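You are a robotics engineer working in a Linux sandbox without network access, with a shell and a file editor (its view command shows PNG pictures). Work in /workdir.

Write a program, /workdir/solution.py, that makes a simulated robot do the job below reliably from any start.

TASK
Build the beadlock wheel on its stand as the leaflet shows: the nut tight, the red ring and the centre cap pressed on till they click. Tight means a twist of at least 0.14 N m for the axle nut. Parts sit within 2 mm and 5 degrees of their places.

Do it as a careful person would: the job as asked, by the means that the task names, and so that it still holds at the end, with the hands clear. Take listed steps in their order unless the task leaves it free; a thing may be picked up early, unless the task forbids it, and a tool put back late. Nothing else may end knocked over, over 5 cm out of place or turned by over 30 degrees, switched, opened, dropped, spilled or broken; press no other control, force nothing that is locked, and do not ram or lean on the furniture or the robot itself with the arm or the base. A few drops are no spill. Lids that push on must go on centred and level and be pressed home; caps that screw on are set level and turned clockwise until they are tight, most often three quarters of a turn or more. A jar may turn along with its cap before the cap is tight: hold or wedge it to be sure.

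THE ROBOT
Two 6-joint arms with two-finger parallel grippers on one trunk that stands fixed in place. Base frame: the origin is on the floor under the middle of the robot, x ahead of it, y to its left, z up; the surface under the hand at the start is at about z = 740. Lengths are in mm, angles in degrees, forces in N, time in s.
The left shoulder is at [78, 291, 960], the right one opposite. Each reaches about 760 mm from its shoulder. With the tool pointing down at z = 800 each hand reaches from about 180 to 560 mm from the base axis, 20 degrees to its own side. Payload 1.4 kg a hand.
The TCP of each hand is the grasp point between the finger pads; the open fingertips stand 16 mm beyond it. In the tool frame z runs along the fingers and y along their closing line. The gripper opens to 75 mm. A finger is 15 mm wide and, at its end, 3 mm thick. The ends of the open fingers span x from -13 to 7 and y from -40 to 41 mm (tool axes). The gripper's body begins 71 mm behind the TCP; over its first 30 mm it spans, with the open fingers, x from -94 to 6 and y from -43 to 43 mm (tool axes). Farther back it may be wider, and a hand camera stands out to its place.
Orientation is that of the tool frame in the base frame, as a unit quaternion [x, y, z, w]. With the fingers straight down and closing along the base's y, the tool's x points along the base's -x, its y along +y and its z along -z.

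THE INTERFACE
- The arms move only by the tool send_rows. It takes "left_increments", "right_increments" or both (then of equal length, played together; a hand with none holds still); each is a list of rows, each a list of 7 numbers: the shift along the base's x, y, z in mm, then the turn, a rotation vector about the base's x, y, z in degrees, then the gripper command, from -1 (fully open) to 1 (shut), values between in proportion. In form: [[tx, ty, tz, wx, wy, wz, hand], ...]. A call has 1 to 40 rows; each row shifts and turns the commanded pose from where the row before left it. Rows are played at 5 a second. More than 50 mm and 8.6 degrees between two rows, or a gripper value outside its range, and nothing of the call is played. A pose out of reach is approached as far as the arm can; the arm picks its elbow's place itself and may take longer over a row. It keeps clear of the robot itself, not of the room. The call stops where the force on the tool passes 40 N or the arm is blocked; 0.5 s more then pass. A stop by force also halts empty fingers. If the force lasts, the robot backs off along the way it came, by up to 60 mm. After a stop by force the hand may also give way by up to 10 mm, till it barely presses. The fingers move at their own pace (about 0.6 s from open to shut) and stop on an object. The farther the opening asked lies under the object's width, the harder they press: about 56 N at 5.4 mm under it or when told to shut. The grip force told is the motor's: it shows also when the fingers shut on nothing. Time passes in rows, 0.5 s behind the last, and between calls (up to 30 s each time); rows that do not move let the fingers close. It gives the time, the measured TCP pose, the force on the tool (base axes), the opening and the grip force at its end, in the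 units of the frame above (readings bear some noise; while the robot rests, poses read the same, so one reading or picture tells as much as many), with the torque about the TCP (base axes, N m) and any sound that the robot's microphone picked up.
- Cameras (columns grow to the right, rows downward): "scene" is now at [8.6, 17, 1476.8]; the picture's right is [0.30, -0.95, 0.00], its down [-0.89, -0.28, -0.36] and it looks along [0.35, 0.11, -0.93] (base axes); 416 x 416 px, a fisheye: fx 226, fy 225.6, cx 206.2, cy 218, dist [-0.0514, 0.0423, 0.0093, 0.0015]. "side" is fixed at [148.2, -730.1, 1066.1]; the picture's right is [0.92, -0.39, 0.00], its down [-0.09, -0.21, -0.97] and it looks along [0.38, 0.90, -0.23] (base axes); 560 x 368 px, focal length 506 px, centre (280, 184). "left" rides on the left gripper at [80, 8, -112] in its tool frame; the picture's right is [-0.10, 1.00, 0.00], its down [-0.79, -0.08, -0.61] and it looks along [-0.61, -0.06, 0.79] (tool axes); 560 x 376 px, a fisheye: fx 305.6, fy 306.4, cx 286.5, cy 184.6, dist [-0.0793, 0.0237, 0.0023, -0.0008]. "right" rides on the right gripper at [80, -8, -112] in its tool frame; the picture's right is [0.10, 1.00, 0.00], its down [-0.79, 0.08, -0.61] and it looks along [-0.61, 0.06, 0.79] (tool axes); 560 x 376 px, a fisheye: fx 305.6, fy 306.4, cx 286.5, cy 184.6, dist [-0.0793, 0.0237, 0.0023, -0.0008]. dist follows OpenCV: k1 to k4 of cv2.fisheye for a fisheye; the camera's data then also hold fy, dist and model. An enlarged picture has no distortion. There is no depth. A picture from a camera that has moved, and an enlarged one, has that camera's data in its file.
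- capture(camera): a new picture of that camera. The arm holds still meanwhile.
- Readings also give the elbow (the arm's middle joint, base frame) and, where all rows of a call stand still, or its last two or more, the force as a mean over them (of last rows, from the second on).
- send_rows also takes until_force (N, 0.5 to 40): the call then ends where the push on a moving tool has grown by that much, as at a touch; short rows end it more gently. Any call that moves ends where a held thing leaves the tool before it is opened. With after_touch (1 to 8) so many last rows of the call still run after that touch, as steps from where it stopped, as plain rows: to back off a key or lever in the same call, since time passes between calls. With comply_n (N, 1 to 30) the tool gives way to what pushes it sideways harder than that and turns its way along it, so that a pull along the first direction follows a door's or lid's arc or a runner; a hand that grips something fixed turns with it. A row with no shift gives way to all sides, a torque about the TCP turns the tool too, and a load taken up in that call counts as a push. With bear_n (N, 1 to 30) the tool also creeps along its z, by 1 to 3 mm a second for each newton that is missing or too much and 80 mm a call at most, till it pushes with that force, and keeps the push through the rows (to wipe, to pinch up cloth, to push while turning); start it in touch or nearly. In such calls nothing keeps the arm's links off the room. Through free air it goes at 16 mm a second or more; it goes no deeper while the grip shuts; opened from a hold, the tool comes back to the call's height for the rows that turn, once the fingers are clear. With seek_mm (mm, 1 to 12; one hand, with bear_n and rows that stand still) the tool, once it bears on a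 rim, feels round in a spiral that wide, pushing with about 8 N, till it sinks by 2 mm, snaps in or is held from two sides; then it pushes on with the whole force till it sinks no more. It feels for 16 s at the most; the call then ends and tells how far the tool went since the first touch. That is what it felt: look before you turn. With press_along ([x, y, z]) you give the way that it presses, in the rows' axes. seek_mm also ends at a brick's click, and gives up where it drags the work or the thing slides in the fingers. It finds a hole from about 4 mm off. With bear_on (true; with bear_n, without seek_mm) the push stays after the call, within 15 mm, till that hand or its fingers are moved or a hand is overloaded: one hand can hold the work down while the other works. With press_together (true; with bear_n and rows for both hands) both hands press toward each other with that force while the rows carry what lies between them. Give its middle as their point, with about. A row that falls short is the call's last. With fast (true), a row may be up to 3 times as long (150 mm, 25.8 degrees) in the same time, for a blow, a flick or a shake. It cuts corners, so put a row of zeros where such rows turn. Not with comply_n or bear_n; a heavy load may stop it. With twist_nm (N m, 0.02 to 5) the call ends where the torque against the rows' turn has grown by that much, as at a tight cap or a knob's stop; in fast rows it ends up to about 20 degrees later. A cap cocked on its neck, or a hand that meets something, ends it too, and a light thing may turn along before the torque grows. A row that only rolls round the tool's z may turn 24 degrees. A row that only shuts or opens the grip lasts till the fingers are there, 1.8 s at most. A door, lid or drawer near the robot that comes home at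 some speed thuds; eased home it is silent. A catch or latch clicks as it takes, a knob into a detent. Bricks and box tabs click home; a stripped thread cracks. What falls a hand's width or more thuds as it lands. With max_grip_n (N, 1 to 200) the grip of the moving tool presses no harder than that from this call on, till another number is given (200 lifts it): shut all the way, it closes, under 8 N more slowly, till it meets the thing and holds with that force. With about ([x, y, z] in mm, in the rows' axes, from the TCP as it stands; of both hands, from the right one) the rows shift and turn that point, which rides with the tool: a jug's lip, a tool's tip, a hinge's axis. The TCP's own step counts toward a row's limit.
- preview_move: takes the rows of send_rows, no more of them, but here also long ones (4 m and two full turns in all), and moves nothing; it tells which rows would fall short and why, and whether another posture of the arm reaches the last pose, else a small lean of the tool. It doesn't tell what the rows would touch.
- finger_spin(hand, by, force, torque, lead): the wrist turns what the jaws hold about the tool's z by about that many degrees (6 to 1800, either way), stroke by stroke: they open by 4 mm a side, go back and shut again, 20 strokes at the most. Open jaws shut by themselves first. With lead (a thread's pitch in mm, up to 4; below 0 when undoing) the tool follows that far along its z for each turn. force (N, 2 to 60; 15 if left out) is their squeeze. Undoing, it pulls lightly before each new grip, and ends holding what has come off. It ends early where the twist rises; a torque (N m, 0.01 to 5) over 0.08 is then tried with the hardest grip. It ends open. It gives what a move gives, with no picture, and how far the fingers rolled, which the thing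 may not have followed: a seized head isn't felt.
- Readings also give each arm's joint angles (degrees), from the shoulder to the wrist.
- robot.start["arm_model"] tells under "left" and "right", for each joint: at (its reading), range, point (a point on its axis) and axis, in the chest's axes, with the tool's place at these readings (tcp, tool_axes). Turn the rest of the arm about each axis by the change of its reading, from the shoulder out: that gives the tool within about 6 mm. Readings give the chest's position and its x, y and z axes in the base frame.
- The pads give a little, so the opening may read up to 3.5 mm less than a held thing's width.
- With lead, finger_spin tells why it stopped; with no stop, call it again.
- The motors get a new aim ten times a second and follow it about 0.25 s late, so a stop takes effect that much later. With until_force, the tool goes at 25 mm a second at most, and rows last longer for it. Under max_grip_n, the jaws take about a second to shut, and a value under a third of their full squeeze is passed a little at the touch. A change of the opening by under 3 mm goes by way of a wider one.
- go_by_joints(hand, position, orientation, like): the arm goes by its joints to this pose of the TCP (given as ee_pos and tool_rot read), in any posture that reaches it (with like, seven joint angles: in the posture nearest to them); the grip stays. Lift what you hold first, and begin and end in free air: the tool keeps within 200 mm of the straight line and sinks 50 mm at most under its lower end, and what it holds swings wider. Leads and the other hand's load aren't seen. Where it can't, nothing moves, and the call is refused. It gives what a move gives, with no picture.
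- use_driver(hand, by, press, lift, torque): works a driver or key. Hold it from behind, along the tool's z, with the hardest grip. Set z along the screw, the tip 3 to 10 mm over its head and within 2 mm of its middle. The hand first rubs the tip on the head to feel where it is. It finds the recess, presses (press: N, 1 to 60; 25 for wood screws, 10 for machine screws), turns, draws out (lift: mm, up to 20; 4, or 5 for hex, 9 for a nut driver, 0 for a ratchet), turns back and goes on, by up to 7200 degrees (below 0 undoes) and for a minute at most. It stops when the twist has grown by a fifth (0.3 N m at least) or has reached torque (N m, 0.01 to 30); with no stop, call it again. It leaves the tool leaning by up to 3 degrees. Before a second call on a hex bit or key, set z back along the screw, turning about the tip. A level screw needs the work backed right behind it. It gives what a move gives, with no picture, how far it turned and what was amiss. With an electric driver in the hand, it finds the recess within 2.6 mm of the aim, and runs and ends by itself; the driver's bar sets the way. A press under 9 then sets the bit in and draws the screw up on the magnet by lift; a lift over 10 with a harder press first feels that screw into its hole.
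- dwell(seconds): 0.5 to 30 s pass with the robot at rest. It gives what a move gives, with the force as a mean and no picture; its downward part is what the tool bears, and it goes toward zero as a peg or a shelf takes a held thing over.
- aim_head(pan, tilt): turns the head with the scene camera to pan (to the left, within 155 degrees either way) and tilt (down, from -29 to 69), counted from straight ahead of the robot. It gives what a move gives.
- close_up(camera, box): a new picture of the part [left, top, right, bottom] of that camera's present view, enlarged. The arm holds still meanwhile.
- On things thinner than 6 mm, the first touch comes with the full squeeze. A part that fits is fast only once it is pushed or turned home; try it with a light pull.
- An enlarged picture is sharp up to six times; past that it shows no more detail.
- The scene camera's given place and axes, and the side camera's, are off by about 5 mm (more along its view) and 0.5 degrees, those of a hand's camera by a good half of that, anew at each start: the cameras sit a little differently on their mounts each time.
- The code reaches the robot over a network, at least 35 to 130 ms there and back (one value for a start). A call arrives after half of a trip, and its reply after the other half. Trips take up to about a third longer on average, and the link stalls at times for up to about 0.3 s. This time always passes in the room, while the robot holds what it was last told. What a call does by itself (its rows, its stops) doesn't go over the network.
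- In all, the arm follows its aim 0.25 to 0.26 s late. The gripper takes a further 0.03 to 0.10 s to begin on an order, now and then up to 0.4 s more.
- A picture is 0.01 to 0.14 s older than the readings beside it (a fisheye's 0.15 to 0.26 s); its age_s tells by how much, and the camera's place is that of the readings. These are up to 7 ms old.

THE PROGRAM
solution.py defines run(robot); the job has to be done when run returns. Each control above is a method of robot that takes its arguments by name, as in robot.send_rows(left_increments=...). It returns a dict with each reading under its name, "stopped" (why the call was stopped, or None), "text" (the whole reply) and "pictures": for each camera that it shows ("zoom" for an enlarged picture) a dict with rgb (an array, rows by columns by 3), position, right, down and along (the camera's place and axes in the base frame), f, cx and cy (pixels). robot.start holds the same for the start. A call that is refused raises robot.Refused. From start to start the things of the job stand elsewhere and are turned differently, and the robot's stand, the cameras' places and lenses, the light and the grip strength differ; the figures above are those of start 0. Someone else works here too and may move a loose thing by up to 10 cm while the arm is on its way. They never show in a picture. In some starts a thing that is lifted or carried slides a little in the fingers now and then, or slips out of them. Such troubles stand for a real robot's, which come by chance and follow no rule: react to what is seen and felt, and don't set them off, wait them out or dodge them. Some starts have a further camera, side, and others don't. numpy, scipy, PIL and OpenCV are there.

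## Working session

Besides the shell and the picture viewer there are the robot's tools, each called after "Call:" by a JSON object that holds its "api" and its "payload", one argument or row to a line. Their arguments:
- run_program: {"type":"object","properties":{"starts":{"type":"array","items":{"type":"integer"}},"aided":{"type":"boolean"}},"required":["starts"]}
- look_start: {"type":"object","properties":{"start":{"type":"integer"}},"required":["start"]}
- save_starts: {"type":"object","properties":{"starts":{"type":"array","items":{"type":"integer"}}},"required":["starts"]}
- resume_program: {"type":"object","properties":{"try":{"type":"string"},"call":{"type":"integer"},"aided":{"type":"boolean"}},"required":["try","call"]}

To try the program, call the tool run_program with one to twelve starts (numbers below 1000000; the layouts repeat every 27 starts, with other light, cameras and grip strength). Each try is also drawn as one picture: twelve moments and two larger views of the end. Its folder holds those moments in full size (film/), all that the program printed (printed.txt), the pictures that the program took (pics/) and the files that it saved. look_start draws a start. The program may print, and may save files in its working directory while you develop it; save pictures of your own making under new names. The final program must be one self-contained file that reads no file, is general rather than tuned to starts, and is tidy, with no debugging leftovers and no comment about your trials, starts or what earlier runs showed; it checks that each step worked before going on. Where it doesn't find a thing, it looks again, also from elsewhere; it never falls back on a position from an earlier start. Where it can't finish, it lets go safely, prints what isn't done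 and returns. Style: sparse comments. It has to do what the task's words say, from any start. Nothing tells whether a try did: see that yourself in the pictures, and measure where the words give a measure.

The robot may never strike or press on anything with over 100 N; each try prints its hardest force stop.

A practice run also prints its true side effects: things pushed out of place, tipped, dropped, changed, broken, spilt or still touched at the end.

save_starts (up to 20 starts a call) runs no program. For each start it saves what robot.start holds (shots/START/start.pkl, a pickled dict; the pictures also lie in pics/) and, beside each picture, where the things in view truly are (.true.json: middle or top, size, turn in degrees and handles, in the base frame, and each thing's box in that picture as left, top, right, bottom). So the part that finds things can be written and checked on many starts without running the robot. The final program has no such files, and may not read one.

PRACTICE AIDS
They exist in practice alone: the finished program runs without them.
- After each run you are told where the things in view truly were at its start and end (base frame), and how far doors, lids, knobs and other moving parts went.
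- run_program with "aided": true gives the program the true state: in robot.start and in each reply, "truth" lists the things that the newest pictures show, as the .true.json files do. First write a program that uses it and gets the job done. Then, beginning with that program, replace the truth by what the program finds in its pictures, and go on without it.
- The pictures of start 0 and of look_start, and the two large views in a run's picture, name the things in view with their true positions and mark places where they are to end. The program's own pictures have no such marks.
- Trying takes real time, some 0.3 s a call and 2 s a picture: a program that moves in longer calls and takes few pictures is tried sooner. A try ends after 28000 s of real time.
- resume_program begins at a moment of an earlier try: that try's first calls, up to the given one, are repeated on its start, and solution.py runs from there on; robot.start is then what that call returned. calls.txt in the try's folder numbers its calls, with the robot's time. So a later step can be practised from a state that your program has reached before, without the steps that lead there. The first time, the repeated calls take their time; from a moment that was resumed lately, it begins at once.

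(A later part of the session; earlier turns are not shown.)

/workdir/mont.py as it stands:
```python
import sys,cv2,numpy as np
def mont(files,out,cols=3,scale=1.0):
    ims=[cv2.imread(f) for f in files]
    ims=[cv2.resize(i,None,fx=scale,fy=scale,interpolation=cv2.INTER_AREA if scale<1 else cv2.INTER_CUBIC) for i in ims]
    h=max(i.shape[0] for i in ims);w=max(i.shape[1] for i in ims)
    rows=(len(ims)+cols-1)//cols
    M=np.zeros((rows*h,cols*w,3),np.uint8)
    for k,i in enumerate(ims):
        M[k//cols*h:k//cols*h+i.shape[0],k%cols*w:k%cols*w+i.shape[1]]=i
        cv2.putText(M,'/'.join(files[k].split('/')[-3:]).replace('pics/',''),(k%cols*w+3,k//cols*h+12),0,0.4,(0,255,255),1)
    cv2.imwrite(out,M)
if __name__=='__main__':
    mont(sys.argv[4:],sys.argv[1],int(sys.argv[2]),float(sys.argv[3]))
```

View /workdir/runs/053_start249/film.png

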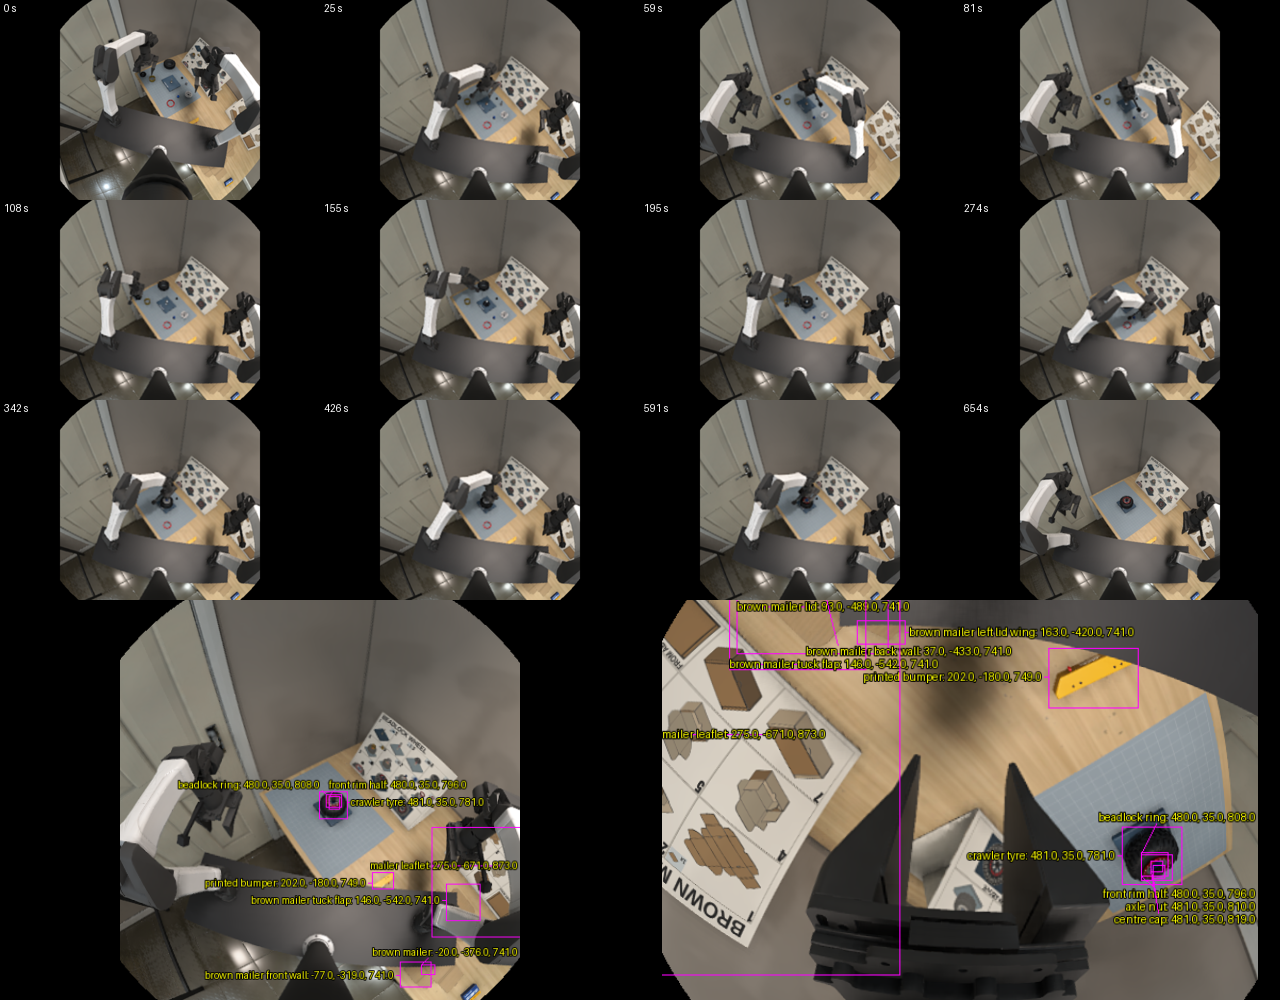

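```bash
cd /workdir && cat job.py
```

```text
class Step:
    """A part, the grip on it, its foot's heights over the table (at first touch, when surely on, when let go, when
    home), and the fingers' opening for pushing on it."""

    def __init__(self, shape, grip, mouth, on, let_go, seat, push=None):
        self.shape, self.name, self.grip, self.push = shape, NAMES[shape], grip, push
        self.mouth, self.on, self.let_go, self.seat = mouth, on, let_go, seat


STEPS = [Step(HUB, Pinch(14, 32, 17, 27), 73, 67, 25.5, 25.5),
         Step(BACK, Pinch(56, 72, 0, 2, feel=True), 50, 44, 17.5, 17.5),
         Step(TYRE, WallPinch(), 23.5, 22, 19.5, 19.5, push=66),
         Step(BRASS, Pinch(50.7, 66, 17, 21.5), 59.5, 53.5, 47, 30, push=44),
         Step(FRONT, Pinch(43.4, 49, 21, 23, feel=True), 54.5, 48.5, 43.5, 43.5),
         Step(NUT, Pinch(20, 36, 5.5, 9), 73, 69.3, 67.5, 61.3),
         Step(RING, Pinch(58, 72, 0, 2.5, feel=True), 67.5, 66, 64, 64, push=48),
         Step(CAP, Pinch(19, 36, 3, 6), 78.5, 77, 73, 73, push=0)]
THREAD_PITCH, TIGHT, AMPLE_TWIST = 1.0, 0.14, 0.24
PECKS = [(0, 0), (0, 0), (1.2, 0), (-1.2, 0), (0, 1.2), (0, -1.2), (2.4, 0), (-2.4, 0)]


class Job:
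    def __init__(self, robot):
        self.robot, self.room = robot, Room()
        self.eyes = Eyes(robot, self.room)
        self.arms = [Arm(robot, "left"), Arm(robot, "right")]
        self.working, self.grip, self.seen_stand, self.hex_yaw = None, None, None, None
        self.failed, self.taken_by, self.fast, self.pushes, self.shifts = [], None, False, 0, 0

    def park(self, arm, wider=0):
        if arm.tool.p[2] < TRAVEL - 10:
            arm.move(aloft(arm.tool), hold=0)
        arm.swing(arm.joints(Pose([215, (325 + wider) * arm.sign, 990], tool_axes(wider * arm.sign, 0))))

    def travel(self, arm, goal):
        way, stopped = arm.tool.to(goal), None
        if np.linalg.norm(way[:2]) > 25 or np.linalg.norm(way[3:]) > 12:
            q = posture(arm, aloft(goal))[0]
            if q is None:
                raise Trouble("a pose is out of the %s arm's reach" % arm.side)
            if arm.tool.p[2] < TRAVEL - 10:
                arm.move(aloft(arm.tool), hold=0)
            stopped = arm.swing(q, 0)
        if stopped or arm.move(goal, hold=2):
            raise Trouble("the %s arm was stopped on its way" % arm.side)

    def use(self, arm):
        """Clears the table for an arm and, the first time, finds how its hand and camera truly stand."""
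        if self.working not in (None, arm):
            self.park(self.working)
        self.working, stand = arm, self.room.stand.p
        for back, aside in ((0, 0), (60, 0), (30, 25), (30, -25)):
            if arm in self.eyes.anchored:
                return
            out = np.r_[(stand - arm.kin.pts[0])[:2], 0]
            point = stand - unit(out) * (max(np.linalg.norm(out) - 500, 0) + back) + 140 * UP
            arm.open_to(75, 0)
            self.travel(arm, Pose(point, tool_axes(arm.bearing(stand) + aside, 20)))
            if self.eyes.fit_fingers(arm):
                self.eyes.anchor(arm)
        if arm not in self.eyes.anchored:
            raise Trouble("the %s hand's camera did not find the stand" % arm.side)

    def landing(self, arm, step, held):
        yaw = self.hex_yaw if step.shape in (BACK, FRONT) else None
        return best_landing(arm, self.room, held, step.grip.opening, self.room.stand.at([0, 0, step.let_go]), yaw)

    def plan(self, step):
        """The grip, arm, heading and lean to take a part with, and spots to shift it to if that grip can't mount it."""
        room, shape, place = self.room, step.shape, self.room.places[step.shape]
        grip = step.grip if place.tilt < TOPPLED or shape is TYRE else WaistPinch(shape, place)

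        def direct(place):
            return best_grip(self.arms, room, shape, grip, grip.mounting, place,
                             lambda arm, held: self.landing(arm, step, held)[0] + 0.7 * (arm is not self.working), self.failed)

        def shifted(spots):
            return best_grip(spots, room, shape, grip, grip.leans, place,
                             lambda arm, held: best_rest(arm, room, shape, held, grip.opening, spots[arm])[0], self.failed)

        if grip is step.grip:
            spots = dict.fromkeys(self.arms)
            cost, *way = direct(place)
        else:
            spots = {arm: room.free_spots(shape, arm)[:9:4] for arm in self.arms}
            cost, *way = shifted(spots)
        note("plan", cost, way[0] and way[0].side, np.array(way[1:]), place.tilt)
        if cost > 14 and grip is step.grip:
            for arm in sorted(self.arms, key=lambda arm: np.linalg.norm(arm.kin.pts[0] - place.p)):
                for spot in room.free_spots(shape, arm)[:12:2]:
                    detour, *first = shifted({arm: [spot]})
                    if detour < np.inf and direct(Pose(spot))[0] < 14:
                        note("relay", detour, arm.side, first[1:], spot)
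                        return (grip, *first, [spot])
        if cost == np.inf:
            raise NoGrip("neither arm can take the " + step.name)
        return (grip, *way, spots[way[0]])

    def sight(self, arm, shape, reach):
        """Looks at a part from where the hand stands. Tells whether it lies within `reach` of its known place."""
        self.eyes.fix(arm)
        place = self.eyes.locate(arm, shape, self.room.places[shape], reach)
        if place is None:
            self.room.moved.add(shape)
            self.find(shape, self.room.places[shape].p)
        else:
            self.room.places[shape] = place
        return place is not None

    def view(self, point):
        """Brings a hand's camera over a point of the table. Gives the arm, or None if neither gets there."""
        ways = []
        for arm, (lean, ahead) in itertools.product(self.arms, {10: 55, 0: 25, 20: 90, 30: 140, -20: -30}.items()):
            heading = arm.bearing(point)
            tool = Pose(point + turn([0, 0, heading]) @ [-ahead, 0, 150], tool_axes(heading, lean))
            cost = pose_cost(arm, self.room, tool, 75, ()) + abs(lean - 5) / 10 + 3 * (arm is not self.working)
            ways.append((cost, arm, tool))
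        cost, arm, tool = min(ways, key=lambda way: way[0])
        if cost == np.inf:
            return None
        self.use(arm)
        arm.open_to(75, 0)
        self.travel(arm, tool)
        self.eyes.fix(arm)
        return arm

    def scan(self, shape, near, thorough):
        """Searches the table for a part, nearest places first; if thorough, each place from a viewpoint of its own."""
        grid = self.room.layout.at([(x, y, 0) for x in (-170, -40, 90) for y in range(-260, 261, 130)])
        points = [near * [1, 1, 0] + TABLE * UP] + sorted(grid, key=lambda point: np.linalg.norm(point - near))
        unseen = set(range(len(points)))
        for i, point in enumerate(points):
            arm = self.view(point) if thorough or i in unseen else None
            if arm is None:
                continue
            for j in [i] + [j for j in sorted(unseen - {i}) if self.eyes.sees(arm, points[j])]:
                unseen.discard(j)
                place = self.eyes.look_round(arm, shape, points[j])
                if place is not None:
                    self.room.places[shape] = place
                    return True
        return False

    def find(self, shape, near):
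        """Finds a part with the hand cameras. Before a second search, checks that no other part was mistaken for it."""
        places = self.room.places
        places.pop(shape, None)
        if self.scan(shape, near, False):
            return
        for other, place in list(places.items()):
            arm = self.view(place.p)
            if arm is None or self.eyes.locate(arm, other, place, 20) is None:
                del places[other]
        if not self.scan(shape, near, True):
            raise Trouble("the %s is nowhere to be seen" % NAMES[shape])

    def fetch(self, step):
        """Takes a part in a grip that can mount it, and gives the arm."""
        shape, seen_by = step.shape, None
        for _ in range(14):
            grip, arm, heading, lean, spots = self.plan(step)
            if spots is not None and self.shifts > 5:
                break
            self.grip, self.taken_by = grip, (arm, heading, lean)
            self.use(arm)
            arm.open_to(grip.opening, 0)
            self.travel(arm, grip.on(self.room.places[shape], heading, lean).shifted(UP * (62 - grip.low)))
            if arm is not seen_by:
                seen_by = arm if self.sight(arm, shape, 20) else None
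                continue
            seen_by = None
            if self.grasp(arm, shape, heading, lean):
                if spots is None:
                    return arm
                self.shifts += 1
                self.set_down(arm, spots)
        raise Trouble("the %s could not be taken" % step.name)

    def grasp(self, arm, shape, heading, lean):
        room, grip = self.room, self.grip
        goal = grip.on(room.places[shape], heading, lean)
        above = shape.levels(room.places[shape])[1] - goal.at(hand_points(grip.opening)[0])[:, 2].min() + 8
        for _ in range(4):
            if arm.hover(goal, above, grip.slope(goal)):
                raise Trouble("the %s arm was stopped over the %s" % (arm.side, NAMES[shape]))
            if not self.sight(arm, shape, 6):
                return False
            goal = grip.on(room.places[shape], aligned(shape, room.places[shape], heading), lean)
            note("above", arm.tool.to(goal.shifted(arm.slope * above)), arm.astray(goal, above))
            if arm.astray(goal, above) < 2.5:
                break
        room.handled |= {shape} - {TYRE}
        arm.sink(goal, 1.5 * grip.feel)
        note("down", arm.tool.to(goal), arm.force)
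        arm.relax()
        arm.open_to(0, 4)
        note("gap", arm.gap, grip.width, arm.tool.to(goal), arm.force)
        if abs(arm.gap + 1 - grip.width) > (4 if shape is TYRE else 2.5):
            self.failed.append(self.taken_by)
            arm.open_to(grip.opening, 4)
            return False
        self.eyes.in_grip(arm, shape, room.places.pop(shape))
        arm.span = arm.gap
        arm.rise(40, hold=2)
        pic = self.eyes.snap(arm, shape.middle(arm.tool @ arm.taken), 2 * min(shape.radius, 40) + 50)
        self.eyes.in_hand(pic, arm, settled=False)
        return True

    def let_go(self, arm, grip):
        arm.relax()
        arm.holding = []
        arm.open_to(min(arm.gap + 1 + min(12, grip.opening - arm.gap), 75), 4, max_grip_n=200)
        arm.move(arm.tool.shifted(-25 * arm.tool.R[:, 2] if isinstance(grip, WallPinch) else 12 * UP), 4, 0)
        arm.move(aloft(arm.tool).shifted(-UP * 15), 15, 2)

    def set_down(self, arm, spots):
        shape, held = arm.holding[0]
        goal = best_rest(arm, self.room, shape, held, self.grip.opening, spots)[1]
        if goal is None:
            raise Trouble("the %s can't be put down" % NAMES[shape])
        self.travel(arm, goal.shifted(UP * 30))
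        self.eyes.fix(arm)
        arm.hover(goal, 10)
        arm.sink(goal)
        arm.press(3)
        now = arm.tool @ held
        note("set down", arm.tool.to(goal), now.tilt, shape.levels(now), arm.force)
        if now.tilt < 20:
            self.room.places[shape] = Pose([*now.p[:2], TABLE], turn([0, 0, now.yaw]))
        elif now.tilt > 55 and shape is BACK:
            self.lean_over(arm, shape, now)
        self.let_go(arm, self.grip)
        if now.tilt >= 20:
            self.find(shape, now.p)

    def lean_over(self, arm, shape, pose):
        """Leans a disc that stands on its edge past its balance, letting it swivel between lightly shut fingers."""
        way, tool = -unit(pose.R[:, 2] * [1, 1, 0]), arm.tool
        tilts = np.radians(np.linspace(pose.tilt, 45, 8))
        arc = shape.radius * (np.outer(np.cos(tilts), way) + np.outer(np.sin(tilts), UP))
        path, push = [arm.joints(tool.shifted(point - arc[0])) for point in arc[1:]], arm.give(-UP * 2)
        arm.holding = []
        arm.open_to(0, 5, max_grip_n=4)
        arm.send([aim + push for aim in arm.leads(path)], 2)
        note("leaned", tool.to(arm.tool), arc[-1] - arc[0], arm.gap, arm.force)

    def look(self, arm):
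        """Looks at the stand, and gives the pose of the held part over it."""
        self.seen_stand = self.eyes.at_stand(arm) or self.eyes.at_stand(arm)
        if self.seen_stand is None:
            raise StandLost("the stand is not where it was")
        return self.seen_stand.inv() @ arm.tool @ arm.holding[0][1] if arm.holding else None

    def over(self, arm, yaw, point):
        return Pose(self.seen_stand.at(point), turn([0, 0, yaw])) @ arm.holding[0][1].inv()

    def line_up(self, arm, yaw, point):
        """Rehearses the dive to a point, stopping short of it, till the part is seen to come down true."""
        for _ in range(3):
            arm.hover(self.over(arm, yaw, point), 7)
            seen = self.look(arm)
            note(" rehearse", seen.p - point - 7 * UP, seen.tilt)
            if np.linalg.norm((seen.p - point)[:2]) < 1.1 and seen.tilt < 2.5:
                break

    def enter(self, arm, step):
        """Brings the held part down past the point where it first meets the stack."""
        cost, yaw = self.landing(arm, step, arm.holding[0][1])
        if cost == np.inf:
            raise Trouble("the %s can't be mounted from this grip" % step.name)
        self.seen_stand = self.room.stand
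        self.travel(arm, self.over(arm, yaw, [0, 0, 92]))
        self.look(arm)
        outward = self.room.stand.R.T @ turn([0, 0, arm.bearing(self.room.stand.p)])
        for peck in PECKS:
            point = outward @ [*peck, step.mouth - 3]
            self.line_up(arm, yaw, point)
            arm.sink(self.over(arm, yaw, point), 1)
            if "snap" in arm.heard:
                return yaw
            seen = self.look(arm)
            note(" try", seen.p, seen.tilt, arm.force, arm.heard)
            if seen.p[2] > step.mouth - 1.5:
                arm.wiggle(1.5, 3 * step.shape.sixfold)
                seen = self.look(arm)
                note(" wiggle", seen.p, seen.tilt, arm.force, arm.heard)
            if step.on < seen.p[2] < step.mouth - 1.5:
                arm.move(self.over(arm, yaw, [0, 0, step.on - 3]), 3, 2)
                seen = self.look(arm)
                note(" deeper", seen.p, seen.tilt, arm.force, arm.heard)
            if step.on < seen.p[2] < step.mouth + 0.7 and step.shape is TYRE:
                seen = self.press_home(arm, step)
            if seen.p[2] <= step.on:
                return yaw
            if step.shape is not TYRE and 1.2 < abs(seen.p[2] - step.mouth) < 6:
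                self.eyes.felt_at(arm, step.mouth - seen.p[2])
        raise Trouble("the %s would not go on" % step.name)

    def mount(self, arm, step):
        """Puts the held part on the stack and lets go. Gives its yaw."""
        arm.heard = ""
        yaw = self.enter(arm, step)
< truncated lines 305-308 >
...      arm.press(4)
        else:
            arm.move(self.over(arm, yaw, [0, 0, step.let_go]), 5)
            note("lowered", arm.force)
            if step.let_go == step.seat:
                self.press_home(arm, step)
        self.let_go(arm, step.grip)
        return yaw

    def press_home(self, arm, step):
        for force in (5, 7, 10):
            arm.press(force)
            seen = self.look(arm)
            note("pressed", seen.p, seen.tilt, arm.force)
            if seen.p[2] < step.seat + 2:
                return seen
            arm.wiggle(1.5, 3 * step.shape.sixfold)
        return self.look(arm)

    def clicks(self, arm, forces):
        for force in forces:
            if "snap" not in arm.heard:
                arm.press(force)
                note("press", force, arm.force, arm.heard)
        return "snap" in arm.heard

    def holds(self, arm):
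        """Tries the gripped part with a light pull."""
        arm.relax()
        start = arm.tool
        for height in (4, 7, 9):
            arm.move(start.shifted(UP * height), 3, 2)
            note("pull", arm.tool.p[2] - start.p[2], arm.force)
            if arm.tool.p[2] > start.p[2] + 4.5:
                arm.move(start, 3)
                return False
        return True

    def click_home(self, arm):
        """Presses the gripped part on. A click can go unheard, so a pull settles the doubt."""
        for forces in ((4, 9, 14, 19), (10, 17, 23)):
            if self.clicks(arm, forces) or self.holds(arm):
                return True
            arm.press(5)
            arm.wiggle()
        return "snap" in arm.heard

    def on_stack(self, arm, step, yaw=0.0):
        """The pose over the stand of a part that sits on the stack, or None."""
        room, shape = self.room, step.shape
        room.built.append((shape, Pose([0, 0, step.seat], turn([0, 0, yaw - room.stand.yaw]))))
        try:
            self.look(arm)
        finally:
            room.built.pop()
        stand = self.seen_stand
        pic = self.eyes.snap(arm, stand.at([0, 0, step.seat + shape.height - 5]), 110)
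        stack = [(part, stand @ room.stand.inv() @ pose) for part, pose in room.stacked()]
        fits = []
        for z in np.arange(step.seat, step.mouth + 9, 3):
            pose = Pose(stand.at([0, 0, z]), turn([0, 0, yaw]))
            if shape.sixfold and fits:
                pose = best_yaw(pic, shape, pose, stack)
            fits.append(refine(pic, shape, pose, [0.5, 0.5, 2, 1.5, 1.5, 10], stack, widths=COARSE_TO_FINE))
            if fits[-1][1] > 0.58:
                break
        note("on stack", np.array([(stand.local(pose.p)[2], score) for pose, score in fits]).T)
        pose, score = max(fits, key=lambda fit: fit[1] + 0.05 * (fit is fits[0]))
        note("placed", stand.local(pose.p), pose.yaw - yaw, pose.tilt, score)
        show("placed", pic, [(shape, pose)], stack)
        if shape is HUB:
            self.hex_yaw = pose.yaw
        if shape is BRASS:
            others = [body for body in stack if body[0] is not HUB] + [(shape, pose)]
            hub = best_yaw(pic, HUB, stand @ room.built[0][1], others)
            hub, sure = refine(pic, HUB, hub, [0.5, 0.5, 1, 0.3, 0.3, 5], others)
            self.hex_yaw = hub.yaw if sure > 0.35 else self.hex_yaw
            note("hub", stand.local(hub.p), hub.yaw, sure)
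        return stand.inv() @ pose if score > 0.35 else None

    def push(self, step, seen):
        """Pushes a part on the stack home with the fingertips, where it stands highest."""
        tips = Pinch(0, step.push, 0, 1.5)
        top = Pose(self.room.stand.at([0, 0, seen.p[2] + step.shape.height]))
        high = self.room.stand.R @ -seen.R[:, 2]
        across = np.degrees(np.arctan2(high[1], high[0])) + 90

        def cost(way):
            arm, heading, lean = way[1:]
            return (way[0] + 0.7 * (arm is not self.working) + abs(np.sin(np.radians(heading - across))) * seen.tilt
                    + pose_cost(arm, self.room, tips.tool(top.p, heading, lean), step.push, (AXLE,)))

        _, arm, heading, lean = min(grips(self.arms, step.shape, {10: 0, 20: 1, 0: 1, 30: 3}, top), key=cost)
        self.use(arm)
        arm.open_to(step.push, 0)
        self.travel(arm, tips.tool(top.p + 25 * UP, heading, lean))
        for _ in range(2):
            self.look(arm)
            goal = tips.tool(self.seen_stand.at(top.p - self.room.stand.p), heading, lean)
            arm.hover(goal, 8)
        arm.heard = ""
        arm.sink(goal, 2)
        if step.shape in (RING, CAP):
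            self.pushes += 1
            self.fast |= self.clicks(arm, (4, 9, 14, 19, 23)) or self.pushes > 1
        else:
            arm.press(6)
            arm.press(10)
        arm.relax()
        arm.move(aloft(arm.tool).shifted(-UP * 15), 10)
        arm.open_to(step.grip.opening)

    def sweep(self, step):
        """The arm and the lean that can turn the nut farthest at a stroke, and the stroke's first and last headings."""
        foot, ways = self.room.stand.at([0, 0, step.seat]), []
        for arm, (lean, cost) in itertools.product(self.arms, {10: 0, 20: 10, 0: 20, 30: 40}.items()):
            headings = arm.bearing(foot) + np.arange(100, -101, -10)
            free = [pose_cost(arm, self.room, step.grip.tool(foot, heading, lean), 30, (AXLE,)) < 9.5 for heading in headings]
            for ok, run in itertools.groupby(zip(free, headings), key=lambda pair: pair[0]):
                span = [heading for _, heading in run]
                if ok and len(span) > 4:
                    ways.append((span[0] - span[-1] - cost - 40 * (arm is not self.working), arm, lean, span[0], span[-1]))
        if not ways:
            raise Trouble("neither arm can turn the nut")
        return max(ways, key=lambda way: way[0])[1:]

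    def arc(self, arm, step, lean, z, first, last, stride):
        """Joint angles for the hand as it turns round the axle."""
        path = []
        for heading in np.linspace(first, last, int(np.ceil(abs(last - first) / stride)) + 1)[1:]:
            path.append(arm.joints(step.grip.tool(self.seen_stand.at([0, 0, z]), heading, lean), path[-1] if path else None))
        return path

    def stroke(self, arm, step, lean, z, first, last, squeeze, stride):
        """Grips the nut, and gives the aims that turn it while bearing on it lightly."""
        arm.move(step.grip.tool(self.seen_stand.at([0, 0, z]), first, lean), hold=0)
        arm.open_to(0, 5, max_grip_n=squeeze)
        push = arm.give(-UP * 3)
        return [aim + push for aim in arm.leads(self.arc(arm, step, lean, z - 0.5, first, last, stride))]

    def back_stroke(self, arm, step, lean, z, first, last):
        arm.open_to(30, 2)
        arm.send(arm.leads(self.arc(arm, step, lean, z, last, first, 16)), 2, fast=True)

    def screw(self, step, z):
        """Runs the nut down with a light grip, which slips before it can do harm, and then tightens it."""
        arm, lean, first, last = self.sweep(step)
        note("sweep", arm.side, lean, first - last)
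        self.use(arm)
        arm.open_to(30, 0)
        self.travel(arm, step.grip.tool(self.room.stand.at([0, 0, z + 25]), first, lean))
        self.look(arm)
        arm.hover(step.grip.tool(self.seen_stand.at([0, 0, z]), first, lean), 8)
        self.look(arm)
        arm.sink(step.grip.tool(self.seen_stand.at([0, 0, z]), first, lean))
        advance, idle, running = THREAD_PITCH * (first - last) / 360, 0, []
        while z > step.seat + 0.7:
            before = z
            for _ in range(int(np.clip((z - step.seat) / advance, 1, 5))):
                arm.send(self.stroke(arm, step, lean, z, first, last, 14, 12), 3, fast=True)
                note("stroke", z, arm.gap, arm.force, arm.torque, arm.aim - arm.q)
                running.append(arm.twist)
                z -= advance
                self.back_stroke(arm, step, lean, z, first, last)
            z = self.nut_height(arm, z, before)
            idle = idle + 1 if z > before - 0.2 else 0
            if idle and z < step.seat + 1.5:
                break
            if idle > 1:
                raise Trouble("the nut does not run down its thread")
        self.tighten(arm, step, lean, first, last, max(np.median(running or [0.13]), 0.08))
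        self.let_go(arm, step.grip)

    def tighten(self, arm, step, lean, first, last, friction):
        """Turns on with the full grip, a little at a time, till the twist beyond the wrist's friction is ample."""
        most = 0.0
        for _ in range(int(1500 / (first - last)) + 1):
            aims = self.stroke(arm, step, lean, step.seat + 0.2, first, last, 200, 6)
            while aims:
                count = 3 if most < TIGHT else 2
                arm.send(aims[:count], 3)
                gripped = arm.gap > step.grip.width - 5
                aims, most = aims[count:], max(most, (arm.twist - friction) * gripped)
                note("twist", arm.torque, arm.gap, (arm.aim - arm.q)[5], arm.heard, arm.twist - friction)
                if most > AMPLE_TWIST:
                    return
            arm.relax()
            self.back_stroke(arm, step, lean, step.seat, first, last)
        if most < 1.3 * TIGHT:
            raise Trouble("the nut would not tighten")

    def nut_height(self, arm, low, high):
        self.look(arm)
        stand = self.seen_stand
        pic = self.eyes.snap(arm, stand.at([0, 0, low + 10]), 60)
        stack = [(part, stand @ at) for part, at in self.room.built]
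        pose, score = max((refine(pic, NUT, Pose(stand.at([0, 0, z])), [0.4, 0.4, 2, 0.5, 0.5, 0], stack, widths=COARSE_TO_FINE)
                           for z in (low - 3, low - 1.5, low, high)), key=lambda fit: fit[1])
        note("  nut", stand.local(pose.p), score)
        show("nut", pic, [(NUT, pose)], stack)
        if score < 0.3:
            raise Trouble("the nut is not seen on the axle")
        return stand.local(pose.p)[2]

    def finish(self, step, seen):
        """Brings a part that sits on the stack home. Tells whether it is."""
        shape = step.shape
        if shape is NUT and seen.p[2] < step.let_go + 2 and seen.tilt < 5:
            self.screw(step, seen.p[2])
            return True
        home = seen.p[2] < step.seat + 2 and seen.tilt < 3
        if home and (self.fast or shape not in (RING, CAP)):
            return True
        if step.push is not None and seen.p[2] < (step.let_go if shape is BRASS else step.mouth + 3):
            self.push(step, seen)
        else:
            self.room.places[shape] = self.room.stand @ Pose(seen.p, turn([0, 0, seen.yaw]))
        return False

    def recover(self, step, mishap):
        """Frees the hand after a mishap. Gives where the part was last."""
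        arm, room = self.working, self.room
        last = (arm.tool @ arm.holding[0][1]).p if arm.holding else room.places.get(step.shape, room.stand).p
        note("RECOVER", last, arm.gap)
        self.fast |= "snap" in arm.heard
        if self.taken_by and not isinstance(mishap, Slipped):
            self.failed.append(self.taken_by)
        lost = isinstance(mishap, StandLost) and not self.eyes.find_stand(arm, 0.38)
        if arm.holding and not isinstance(mishap, Slipped):
            self.put_aside(arm)
        else:
            arm.holding = []
            arm.open_to(max(step.grip.opening, arm.gap), max_grip_n=200)
            arm.move(aloft(arm.tool), 10)
        if lost:
            self.view(room.stand.p)
            self.eyes.find_stand(self.working, 0.3)
        if isinstance(mishap, NoGrip):
            self.find(step.shape, last)
        return last

    def put_aside(self, arm):
        arm.relax()
        arm.move(aloft(arm.tool), 8)
        self.set_down(arm, self.room.free_spots(arm.holding[0][0], arm)[:20])

    def build(self, step):
        """Gets one part home, whatever state a mishap has left it in."""
        room, shape = self.room, step.shape
        self.failed, self.taken_by, self.fast, self.pushes, self.shifts = [], None, False, 0, 0
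        for arm in self.arms:
            arm.heard = ""
        last, yaw, mishap = room.stand.p, 0.0, None
        for _ in range(8):
            try:
                if mishap:
                    trouble, mishap = mishap, None
                    last = self.recover(step, trouble)
                    if shape not in room.places and room.by_stand(last, 70):
                        self.view(room.stand.p)
                if shape in room.places:
                    yaw, last = self.mount(self.fetch(step), step), room.stand.p
                seen = self.on_stack(self.working, step, yaw) if room.by_stand(last, 70) else None
                if seen is None:
                    self.find(shape, last)
                elif self.finish(step, seen):
                    room.built.append((shape, Pose([0, 0, step.seat], turn([0, 0, seen.yaw]))))
                    return
            except (Trouble, self.robot.Refused) as trouble:
                note("MISHAP", repr(trouble))
                mishap = trouble
        raise mishap or Trouble("the %s would not go home" % step.name)

    def begin(self):
        """Surveys the table with the hands in two places, since they hide some of it, and finds the rest from close by."""
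        pics = self.eyes.head_views(10)
        for pan, wider in ((10, 0), (25, 14), (-10, 14)):
            for arm in self.arms:
                self.park(arm, wider)
            pics += self.eyes.head_views(pan)
            if self.eyes.survey(pics):
                break
        else:
            raise Trouble("the stand is nowhere to be seen")
        for arm in sorted(self.arms, key=lambda arm: np.linalg.norm(arm.kin.pts[0] - self.room.stand.p)):
            with contextlib.suppress(Trouble):
                self.use(arm)
        for step in STEPS * 2:
            if step.shape not in self.room.places:
                self.find(step.shape, self.room.stand.p)

    def leave(self):
        """Puts down what a hand still holds, and takes the hands away."""
        arm = self.working
        if arm is None:
            return
        if arm.holding:
            try:
                self.put_aside(arm)
            except (Trouble, self.robot.Refused) as trouble:
                print("A part could not be put down:", trouble)
        arm.holding = []
        arm.open_to(min(arm.gap + 10, 75))
        try:
            self.park(arm)
        except (Trouble, self.robot.Refused) as trouble:
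            print("The hand could not be taken away:", trouble)


def run(robot):
    job, todo = Job(timed(robot)), list(STEPS)
    try:
        job.begin()
        while todo:
            note("=====", todo[0].name, robot.start["time"], timed.report())
            job.build(todo[0])
            todo.pop(0)
        print("The wheel is built.")
    except (Trouble, robot.Refused) as trouble:
        print("Not done: %s (%s)." % (", ".join(step.name for step in todo), trouble))
    job.leave()
    note("=====", timed.report())
```

```bash
cd /workdir && ls runs/053_start248/pics | grep png | grep -E '^(15[3-9]|16[0-9]|17[0-9]|18[0-9])_' | tr '\n' ' '; python3 mont.py v/a.png 5 0.5 $(ls runs/053_start248/pics/*.png | grep -E '/(15[3-9]|16[0-9]|17[0-9]|18[0-5])_')
```

```text
157_zoom.png 158_zoom.png 160_zoom.png 169_zoom.png 170_zoom.png 171_zoom.png 174_zoom.png 175_zoom.png 177_zoom.png 178_zoom.png 179_zoom.png 180_zoom.png 181_zoom.png 182_zoom.png 183_zoom.png 186_zoom.png 187_zoom.png 
```

View /workdir/v/a.png

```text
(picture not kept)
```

```bash
cd /workdir && cat bench.py
```

```text
MAT_HUE = np.array([-0.11, 0, 0.07])
SURE = {HUB: 0.47, BACK: 0.42, BRASS: 0.36, FRONT: 0.47, NUT: 0.38, RING: 0.36, CAP: 0.52}  # least scores for a tumbled part


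class Eyes:
    """Finds things with the hand cameras, which are placed in the room by the mat's grid."""

    def __init__(self, robot, room):
        self.robot, self.room = robot, room
        self.mat, self.anchored = None, []
        self.tints = dict.fromkeys(("scene", "left", "right"), np.zeros(3))

    def enlarged(self, camera, u, v, half):
        reply = self.robot.close_up(camera=camera, box=[u - half, v - half, u + half, v + half])
        return Picture(reply["pictures"]["zoom"], self.tints[camera])

    def head_views(self, pan):
        """Enlarged pictures from the head that together cover the table."""
        self.robot.aim_head(pan=pan, tilt=58)
        head = Picture(self.robot.capture(camera="scene")["pictures"]["scene"])
        grey_plate = np.array([(x, y, SHOULDER_PLATE[2]) for x in range(70, 141, 10) for y in range(-150, 151, 15)])
        self.tints["scene"] = head.balance(grey_plate, 0)
        middles = head.pixels(list(itertools.product((300, 600), (-290, -40, 210, 480), [TABLE])))
        return [self.enlarged("scene", int(u), int(v), 50) for u, v in np.clip(middles, 50, len(head.rgb) - 50)]

    def survey(self, pics):
        """Finds the stand and as many parts as it can in the head's pictures."""
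        room = self.room
        heading = grid_heading(pics)
        stand, score = search(pics, STAND, np.array([450, 80, TABLE]), 480, yaws=(heading, heading + 90))
        note("survey", heading, stand and stand.p, stand and stand.yaw, score)
        if score < 0.3:
            return False
        room.layout = room.stand = self.mat = stand @ Pose([0, 0, 0], turn([0, 0, 180 * (stand.R[0, 0] < 0)]))
        for shape in (RING, NUT, BRASS, BACK, TYRE, FRONT, CAP, HUB):
            pose, score = search(pics, shape, stand.p, 330, room)
            note("   ", pose and pose.p, score)
            if score > (0.3 if shape is HUB else 0.43):
                room.places[shape] = pose
        return True

    def snap(self, arm, point, size):
        """An enlarged hand picture, about `size` mm wide at a point."""
        cam = arm.lens.placed(arm.tool @ arm.mount)
        h, w = cam.rgb.shape[:2]
        half = int(np.clip(size / 2 * cam.f[0] / np.linalg.norm(point - cam.p), 47, h / 2 - 1))
        u, v = (int(c) for c in np.clip(cam.pixels(point), half, [w - half, h - half]))
        pic = self.enlarged(arm.side, u, v, half)
        pic.mount = arm.mount @ (arm.told @ arm.nominal).inv() @ pic.pose
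        pic.mark_fingers(pic.mount, arm.gap)
        dump(pic, arm, self)
        return pic.placed(arm.tool @ pic.mount)

    def fit_fingers(self, arm):
        """Finds how the camera sits on the hand by the outline of the open fingers."""
        pic = self.snap(arm, arm.tool.p, 150)
        pic, pic.hand = pic.placed(pic.mount), None
        lines = [(FINGER_OUTLINE + [0, arm.gap / 2, 0]) * [1, side, 1] for side in (-1, 1)]
        outline = np.vstack([segment(a, b, 0.5) for c in lines for a, b in zip(c, c[1:])])
        fingers = Shape([(0, 0), (1, 0), (1, 1)], [], marks=outline)
        _, uv, normal = pic.visible(fingers, Pose([0, 0, 0]))
        px = pic.f[0] / 150
        fits = [refine(pic, fingers, Pose(pic.R @ np.r_[shift / px, 0]), [4, 4, 4, 0.2, 0.2, 0.2], widths=COARSE_TO_FINE)
                for shift, _ in pic.slides(uv, normal, 9 * px)]
        pose, score = max(fits, key=lambda fit: fit[1])
        note("fingers", pose.p, score)
        if score > 0.55:
            arm.mount = arm.mount.shifted(-pose.p)
        return score > 0.55

    def covered(self, pic, arm):
        """The pixels where known things hide the mat."""
        room, mask = self.room, pic.hand[2].copy()
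        hulls = [room.stand.at(list(itertools.product((-59, 59), (-66, 66), (0, 13))))]
        bodies = [*room.places.items(), *room.stacked(), *arm.load]
        hulls += [pose.at(np.vstack([circle(shape.radius + 3, z, gap=20)[:, :3] for z in (0, shape.height)]))
                  for shape, pose in bodies]
        for pts in hulls:
            if ((pts - pic.p) @ pic.R[:, 2]).min() > 10:
                cv2.fillConvexPoly(mask, cv2.convexHull(pic.pixels(pts).round().astype(np.int32)), 1)
        return mask > 0

    def wide_views(self, arm):
        """Wide hand pictures: the middle of the view, then its sides, first the one toward the stand."""
        cam = arm.lens.placed(arm.tool @ arm.mount)
        middle, *sides = cam.p + 200 * cam.rays([(286, 130), (170, 130), (400, 130)])
        yield self.snap(arm, middle, 400)
        for point in sorted(sides, key=lambda point: np.linalg.norm(point - self.room.stand.p)):
            yield self.snap(arm, point, 150)

    def by_grid(self, pic, arm):
        found = grid_pose(pic, self.mat, self.covered(pic, arm))
        if found is None or np.trace(found[1][:3, :3]) > 2.0 ** 2:
            return None
        return found[0], found[1] + np.diag([0.1, 0.1, 0.1, 0.03, 0.03, 0.03]) ** 2

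    def anchor(self, arm):
        """Ties an arm to the mat's squares by the stand."""
        room, fits = self.room, []
        round_stand = room.stand.at([(x, y, 0) for x in range(-120, 61, 10) for y in range(-120, 121, 10)
                                     if max(-x, abs(y)) > 75])
        for wide in self.wide_views(arm):
            self.tints[arm.side] = wide.balance(round_stand, MAT_HUE)
            found = self.by_grid(wide, arm)
            if found:
                close = self.snap(arm, room.stand.at([0, 0, 25]), 230)
                close = close.placed(found[0] @ wide.pose.inv() @ close.pose)
                stand, score = find_upright(close, room.stack(), room.stand, 45, count=5)
                note("anchor", wide.pose.to(found[0]), stand.p - room.stand.p, stand.yaw, score)
                fits.append((score, stand, wide.mount, *found))
                if score > 0.52:
                    break
        arm.cal.come_to(arm.q)
        for score, stand, mount, seen, noise in sorted(fits, key=lambda fit: -fit[0]):
            shift = (room.stand.p - stand.p) * [1, 1, 0]
            if self.anchored:
                shift = self.mat.R @ (np.round(shift @ self.mat.R / PITCH) * PITCH)
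            if score > 0.35 and arm.cal.learn(arm.q, mount, seen.shifted(shift), noise):
                self.mat, room.stand = self.mat if self.anchored else self.mat.shifted(shift), stand.shifted(shift)
                self.anchored.append(arm)
                return

    def learn_from(self, pic, arm):
        found = self.by_grid(pic, arm)
        if not found:
            return False
        seen, noise = found
        weight = np.linalg.inv(arm.cal.spread(arm.q, seen.p) + noise)
        options = [seen.shifted(self.mat.R @ [i * PITCH, j * PITCH, 0]) for i in (-1, 0, 1) for j in (-1, 0, 1)]
        seen = min(options, key=lambda pose: pic.pose.to(pose) @ weight @ pic.pose.to(pose))
        note("   fix", pic.pose.to(seen), round(pic.pose.to(seen) @ weight @ pic.pose.to(seen)), np.sqrt(np.diag(noise)[:3]))
        return arm.cal.learn(arm.q, pic.mount, seen, noise)

    def fix(self, arm):
        """Finds where the hand truly is."""
        arm.cal.come_to(arm.q)
        for pic in self.wide_views(arm):
            self.learn_from(pic, arm)
            if arm.cal.spread(arm.q, arm.tool.p)[2, 2] < 0.4 ** 2:
                return
        note("WEAK FIX", arm.cal.spread(arm.q, arm.tool.p)[2, 2] ** .5)

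    def locate(self, arm, shape, pose, reach):
        """The pose of a part near where it is thought to be, or None."""
        room, others = self.room, self.room.besides(shape)
        pic = self.snap(arm, shape.middle(pose), 2 * (shape.radius + reach) + 16)
        if pose.tilt < 0.1:
            pose, score = find_upright(pic, shape, pose, reach, others)
        else:
            pose, score = fit_near(pic, shape, [pose], None, [5, 5, 1, 6, 6, 8], others, reach)
        if shape in room.handled:
            if reach > 10:
                rival, merit = find_tumbled(pic, shape, attitudes(shape, [shape.middle(pose)]), reach, room)
                note("   rival", rival and rival.tilt, merit, score)
                if merit > max(score + 0.06, SURE[shape]):
                    pose, score = rival, merit
            pose = at_rest(pic, shape, pose, room)
        note("   locate", pose.p, pose.yaw, pose.tilt, score, has_colour(pic, shape, pose))
        show("locate", pic, [(shape, pose)], others)
        return pose if score > (0.3 if has_colour(pic, shape, pose) else 0.4) else None

    def sees(self, arm, point):
        cam = arm.lens.placed(arm.tool @ arm.mount)
        u, v = cam.pixels(point)
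        return 70 < u < 490 and 15 < v < 160 and np.linalg.norm(point - cam.p) < 1.9 * (cam.p[2] - TABLE)

    def look_round(self, arm, shape, point):
        """Searches round a point for a part."""
        pic = self.snap(arm, point, 190 + 2 * shape.radius)
        for pose in fallen_guesses(pic, shape, point, self.room) if shape in self.room.handled else ():
            close = self.snap(arm, shape.middle(pose), 2 * shape.radius + 80)
            pose, score = find_tumbled(close, shape, [pose, *attitudes(shape, [shape.middle(pose)])], 10, self.room)
            note("   close", pose and shape.middle(pose), pose and pose.tilt, score)
            if score > SURE[shape]:
                show("fallen", close, [(shape, pose)], self.room.besides(shape))
                return at_rest(close, shape, pose, self.room)
        pose, score = search([pic], shape, point, 135, self.room)
        note("look round", point, None if pose is None else pose.p, score)
        return self.locate(arm, shape, pose, 8) if score > 0.3 else None

    def in_grip(self, arm, shape, pose):
        """Measures how a part that still stands on its ground lies between the shut fingers."""
        self.fix(arm)
        pic = self.snap(arm, shape.middle(pose), 2 * min(shape.radius, 40) + 50)
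        across = arm.tool.R[:, 1]
        if shape is not TYRE:
            pose = pose.shifted(across * (across @ (arm.tool.p - shape.middle(pose))))
        doubt = [3, 3, 2, 5, 5, 0] if shape is TYRE else [2, 2, 0.02, 1, 1, 5]
        seen, score = fit_near(pic, shape, [pose], pose, doubt, (), 4)
        note("   grip", pose.to(seen), score)
        show("grip", pic, [(shape, seen)])
        arm.taken = arm.tool.inv() @ (seen if score > 0.3 else pose)
        arm.holding = [(shape, arm.taken)]

    def in_hand(self, pic, arm, others=(), settled=True):
        """Brings the pose of the held part in the tool's frame up to date. Gives the fit's score."""
        (shape, held), tool = arm.holding[0], pic.pose @ pic.mount.inv()
        pose, pinch = tool @ held, tool.at([0, 0, 9])
        best = fit_near(pic, shape, [pose], pose, [0.6, 0.4, 0.5, 0.8, 1.2, 1], others, 2, tool.R)
        if shape is TYRE:
            turns = [(a, b, 0) for a in range(-40, 41, 8) for b in (-8, 0, 8)] if not settled else [(4, 0, 0), (-4, 0, 0)]
        else:
            turns = [(0, b, 0) for b in ((-20, -10, 10, 20) if not settled else (-7, 7))]
        guesses = [pose] + [pose.turned(tool.R @ a, pinch) for a in turns]
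        doubt = [4, 3, 4, 6, 6, 6] if shape is TYRE else [1, 1, 1, 2, 6, 6]
        loose = fit_near(pic, shape, guesses, None, doubt, others, 8, tool.R)
        note("   hand", held.to(tool.inv() @ best[0]), best[1], held.to(tool.inv() @ loose[0]), loose[1])
        turned = np.linalg.norm(best[0].to(loose[0])[3:])
        pose, score = loose if loose[1] > best[1] + 0.05 + min(0.015 * turned, 0.15) else best
        if shape is not TYRE:
            # One picture tells little of depth, so the gripped spot is taken to slide straight down only.
            first = tool @ arm.taken
            spot = [0, 0, np.clip(first.local(pinch)[2], 0, shape.height)]
            ray = pose.at(spot) - pic.p
            pose = pose.shifted(ray * ((first.at(spot) - pose.at(spot))[:2] @ ray[:2]) / (ray[:2] @ ray[:2]))
            note("      since grip", first.to(pose))
        show("held", pic, [(shape, pose)], others)
        if score > 0.25:
            arm.holding = [(shape, tool.inv() @ pose)]
        return score

    def felt_at(self, arm, higher):
        """Moves the held part's pose along the line of sight, where touch shows it to be higher than it seemed."""
        shape, held = arm.holding[0]
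        ray = held.p - arm.mount.p
        shift = ray * higher / (arm.tool.R @ ray)[2]
        arm.taken, arm.holding = arm.taken.shifted(shift), [(shape, held.shifted(shift))]
        note("felt", shift)

    def at_stand(self, arm):
        """One look at the stand and at what the hand holds over it: the stand's pose as this arm sees it, or None."""
        room = self.room
        pic = self.snap(arm, room.stand.at([0, 0, 45]), 175)
        arm.cal.come_to(arm.q)
        sure = self.learn_from(pic, arm)
        pic = pic.placed(arm.tool @ pic.mount)
        if arm.holding:
            self.in_hand(pic, arm, room.stacked())
        stack, others = room.stack(), arm.load
        doubt = [3, 3, 0.2, 0.05, 0.05, 1] if sure else [3, 3, 1, 0.2, 0.2, 1]
        stand, score = fit_near(pic, stack, [room.stand], room.stand, doubt, others, 8)
        if sure:
            still = refine(pic, stack, room.stand, [0.2, 0.2, 0.1, 0.02, 0.02, 0.1], others, widths=COARSE_TO_FINE[2:])
            note("   still", room.stand.to(still[0]), still[1], room.stand.to(stand), score)
            if score < max(still[1] + 0.08, 0.35):
                stand, score = still
            else:
                room.stand = stand
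        note("   stand", room.stand.to(stand), score, sure)
        show("stand", pic, [(stack, stand)], others)
        return stand if score > (0.17 if sure else 0.25) else None

    def find_stand(self, arm, least_score):
        """Searches for the stand round its last place. Tells whether it is found."""
        room = self.room
        self.fix(arm)
        pic = self.snap(arm, room.stand.p, 400)
        stack, others = room.stack(), [*room.places.items(), *arm.load]
        stand, score = max((find_upright(pic, stack, room.stand.turned([0, 0, yaw], room.stand.p), 115, others)
                            for yaw in range(-60, 61, 12)), key=lambda fit: fit[1])
        note("find stand", room.stand.to(stand), score)
        if score > least_score:
            room.stand = stand
        return score > least_score
```

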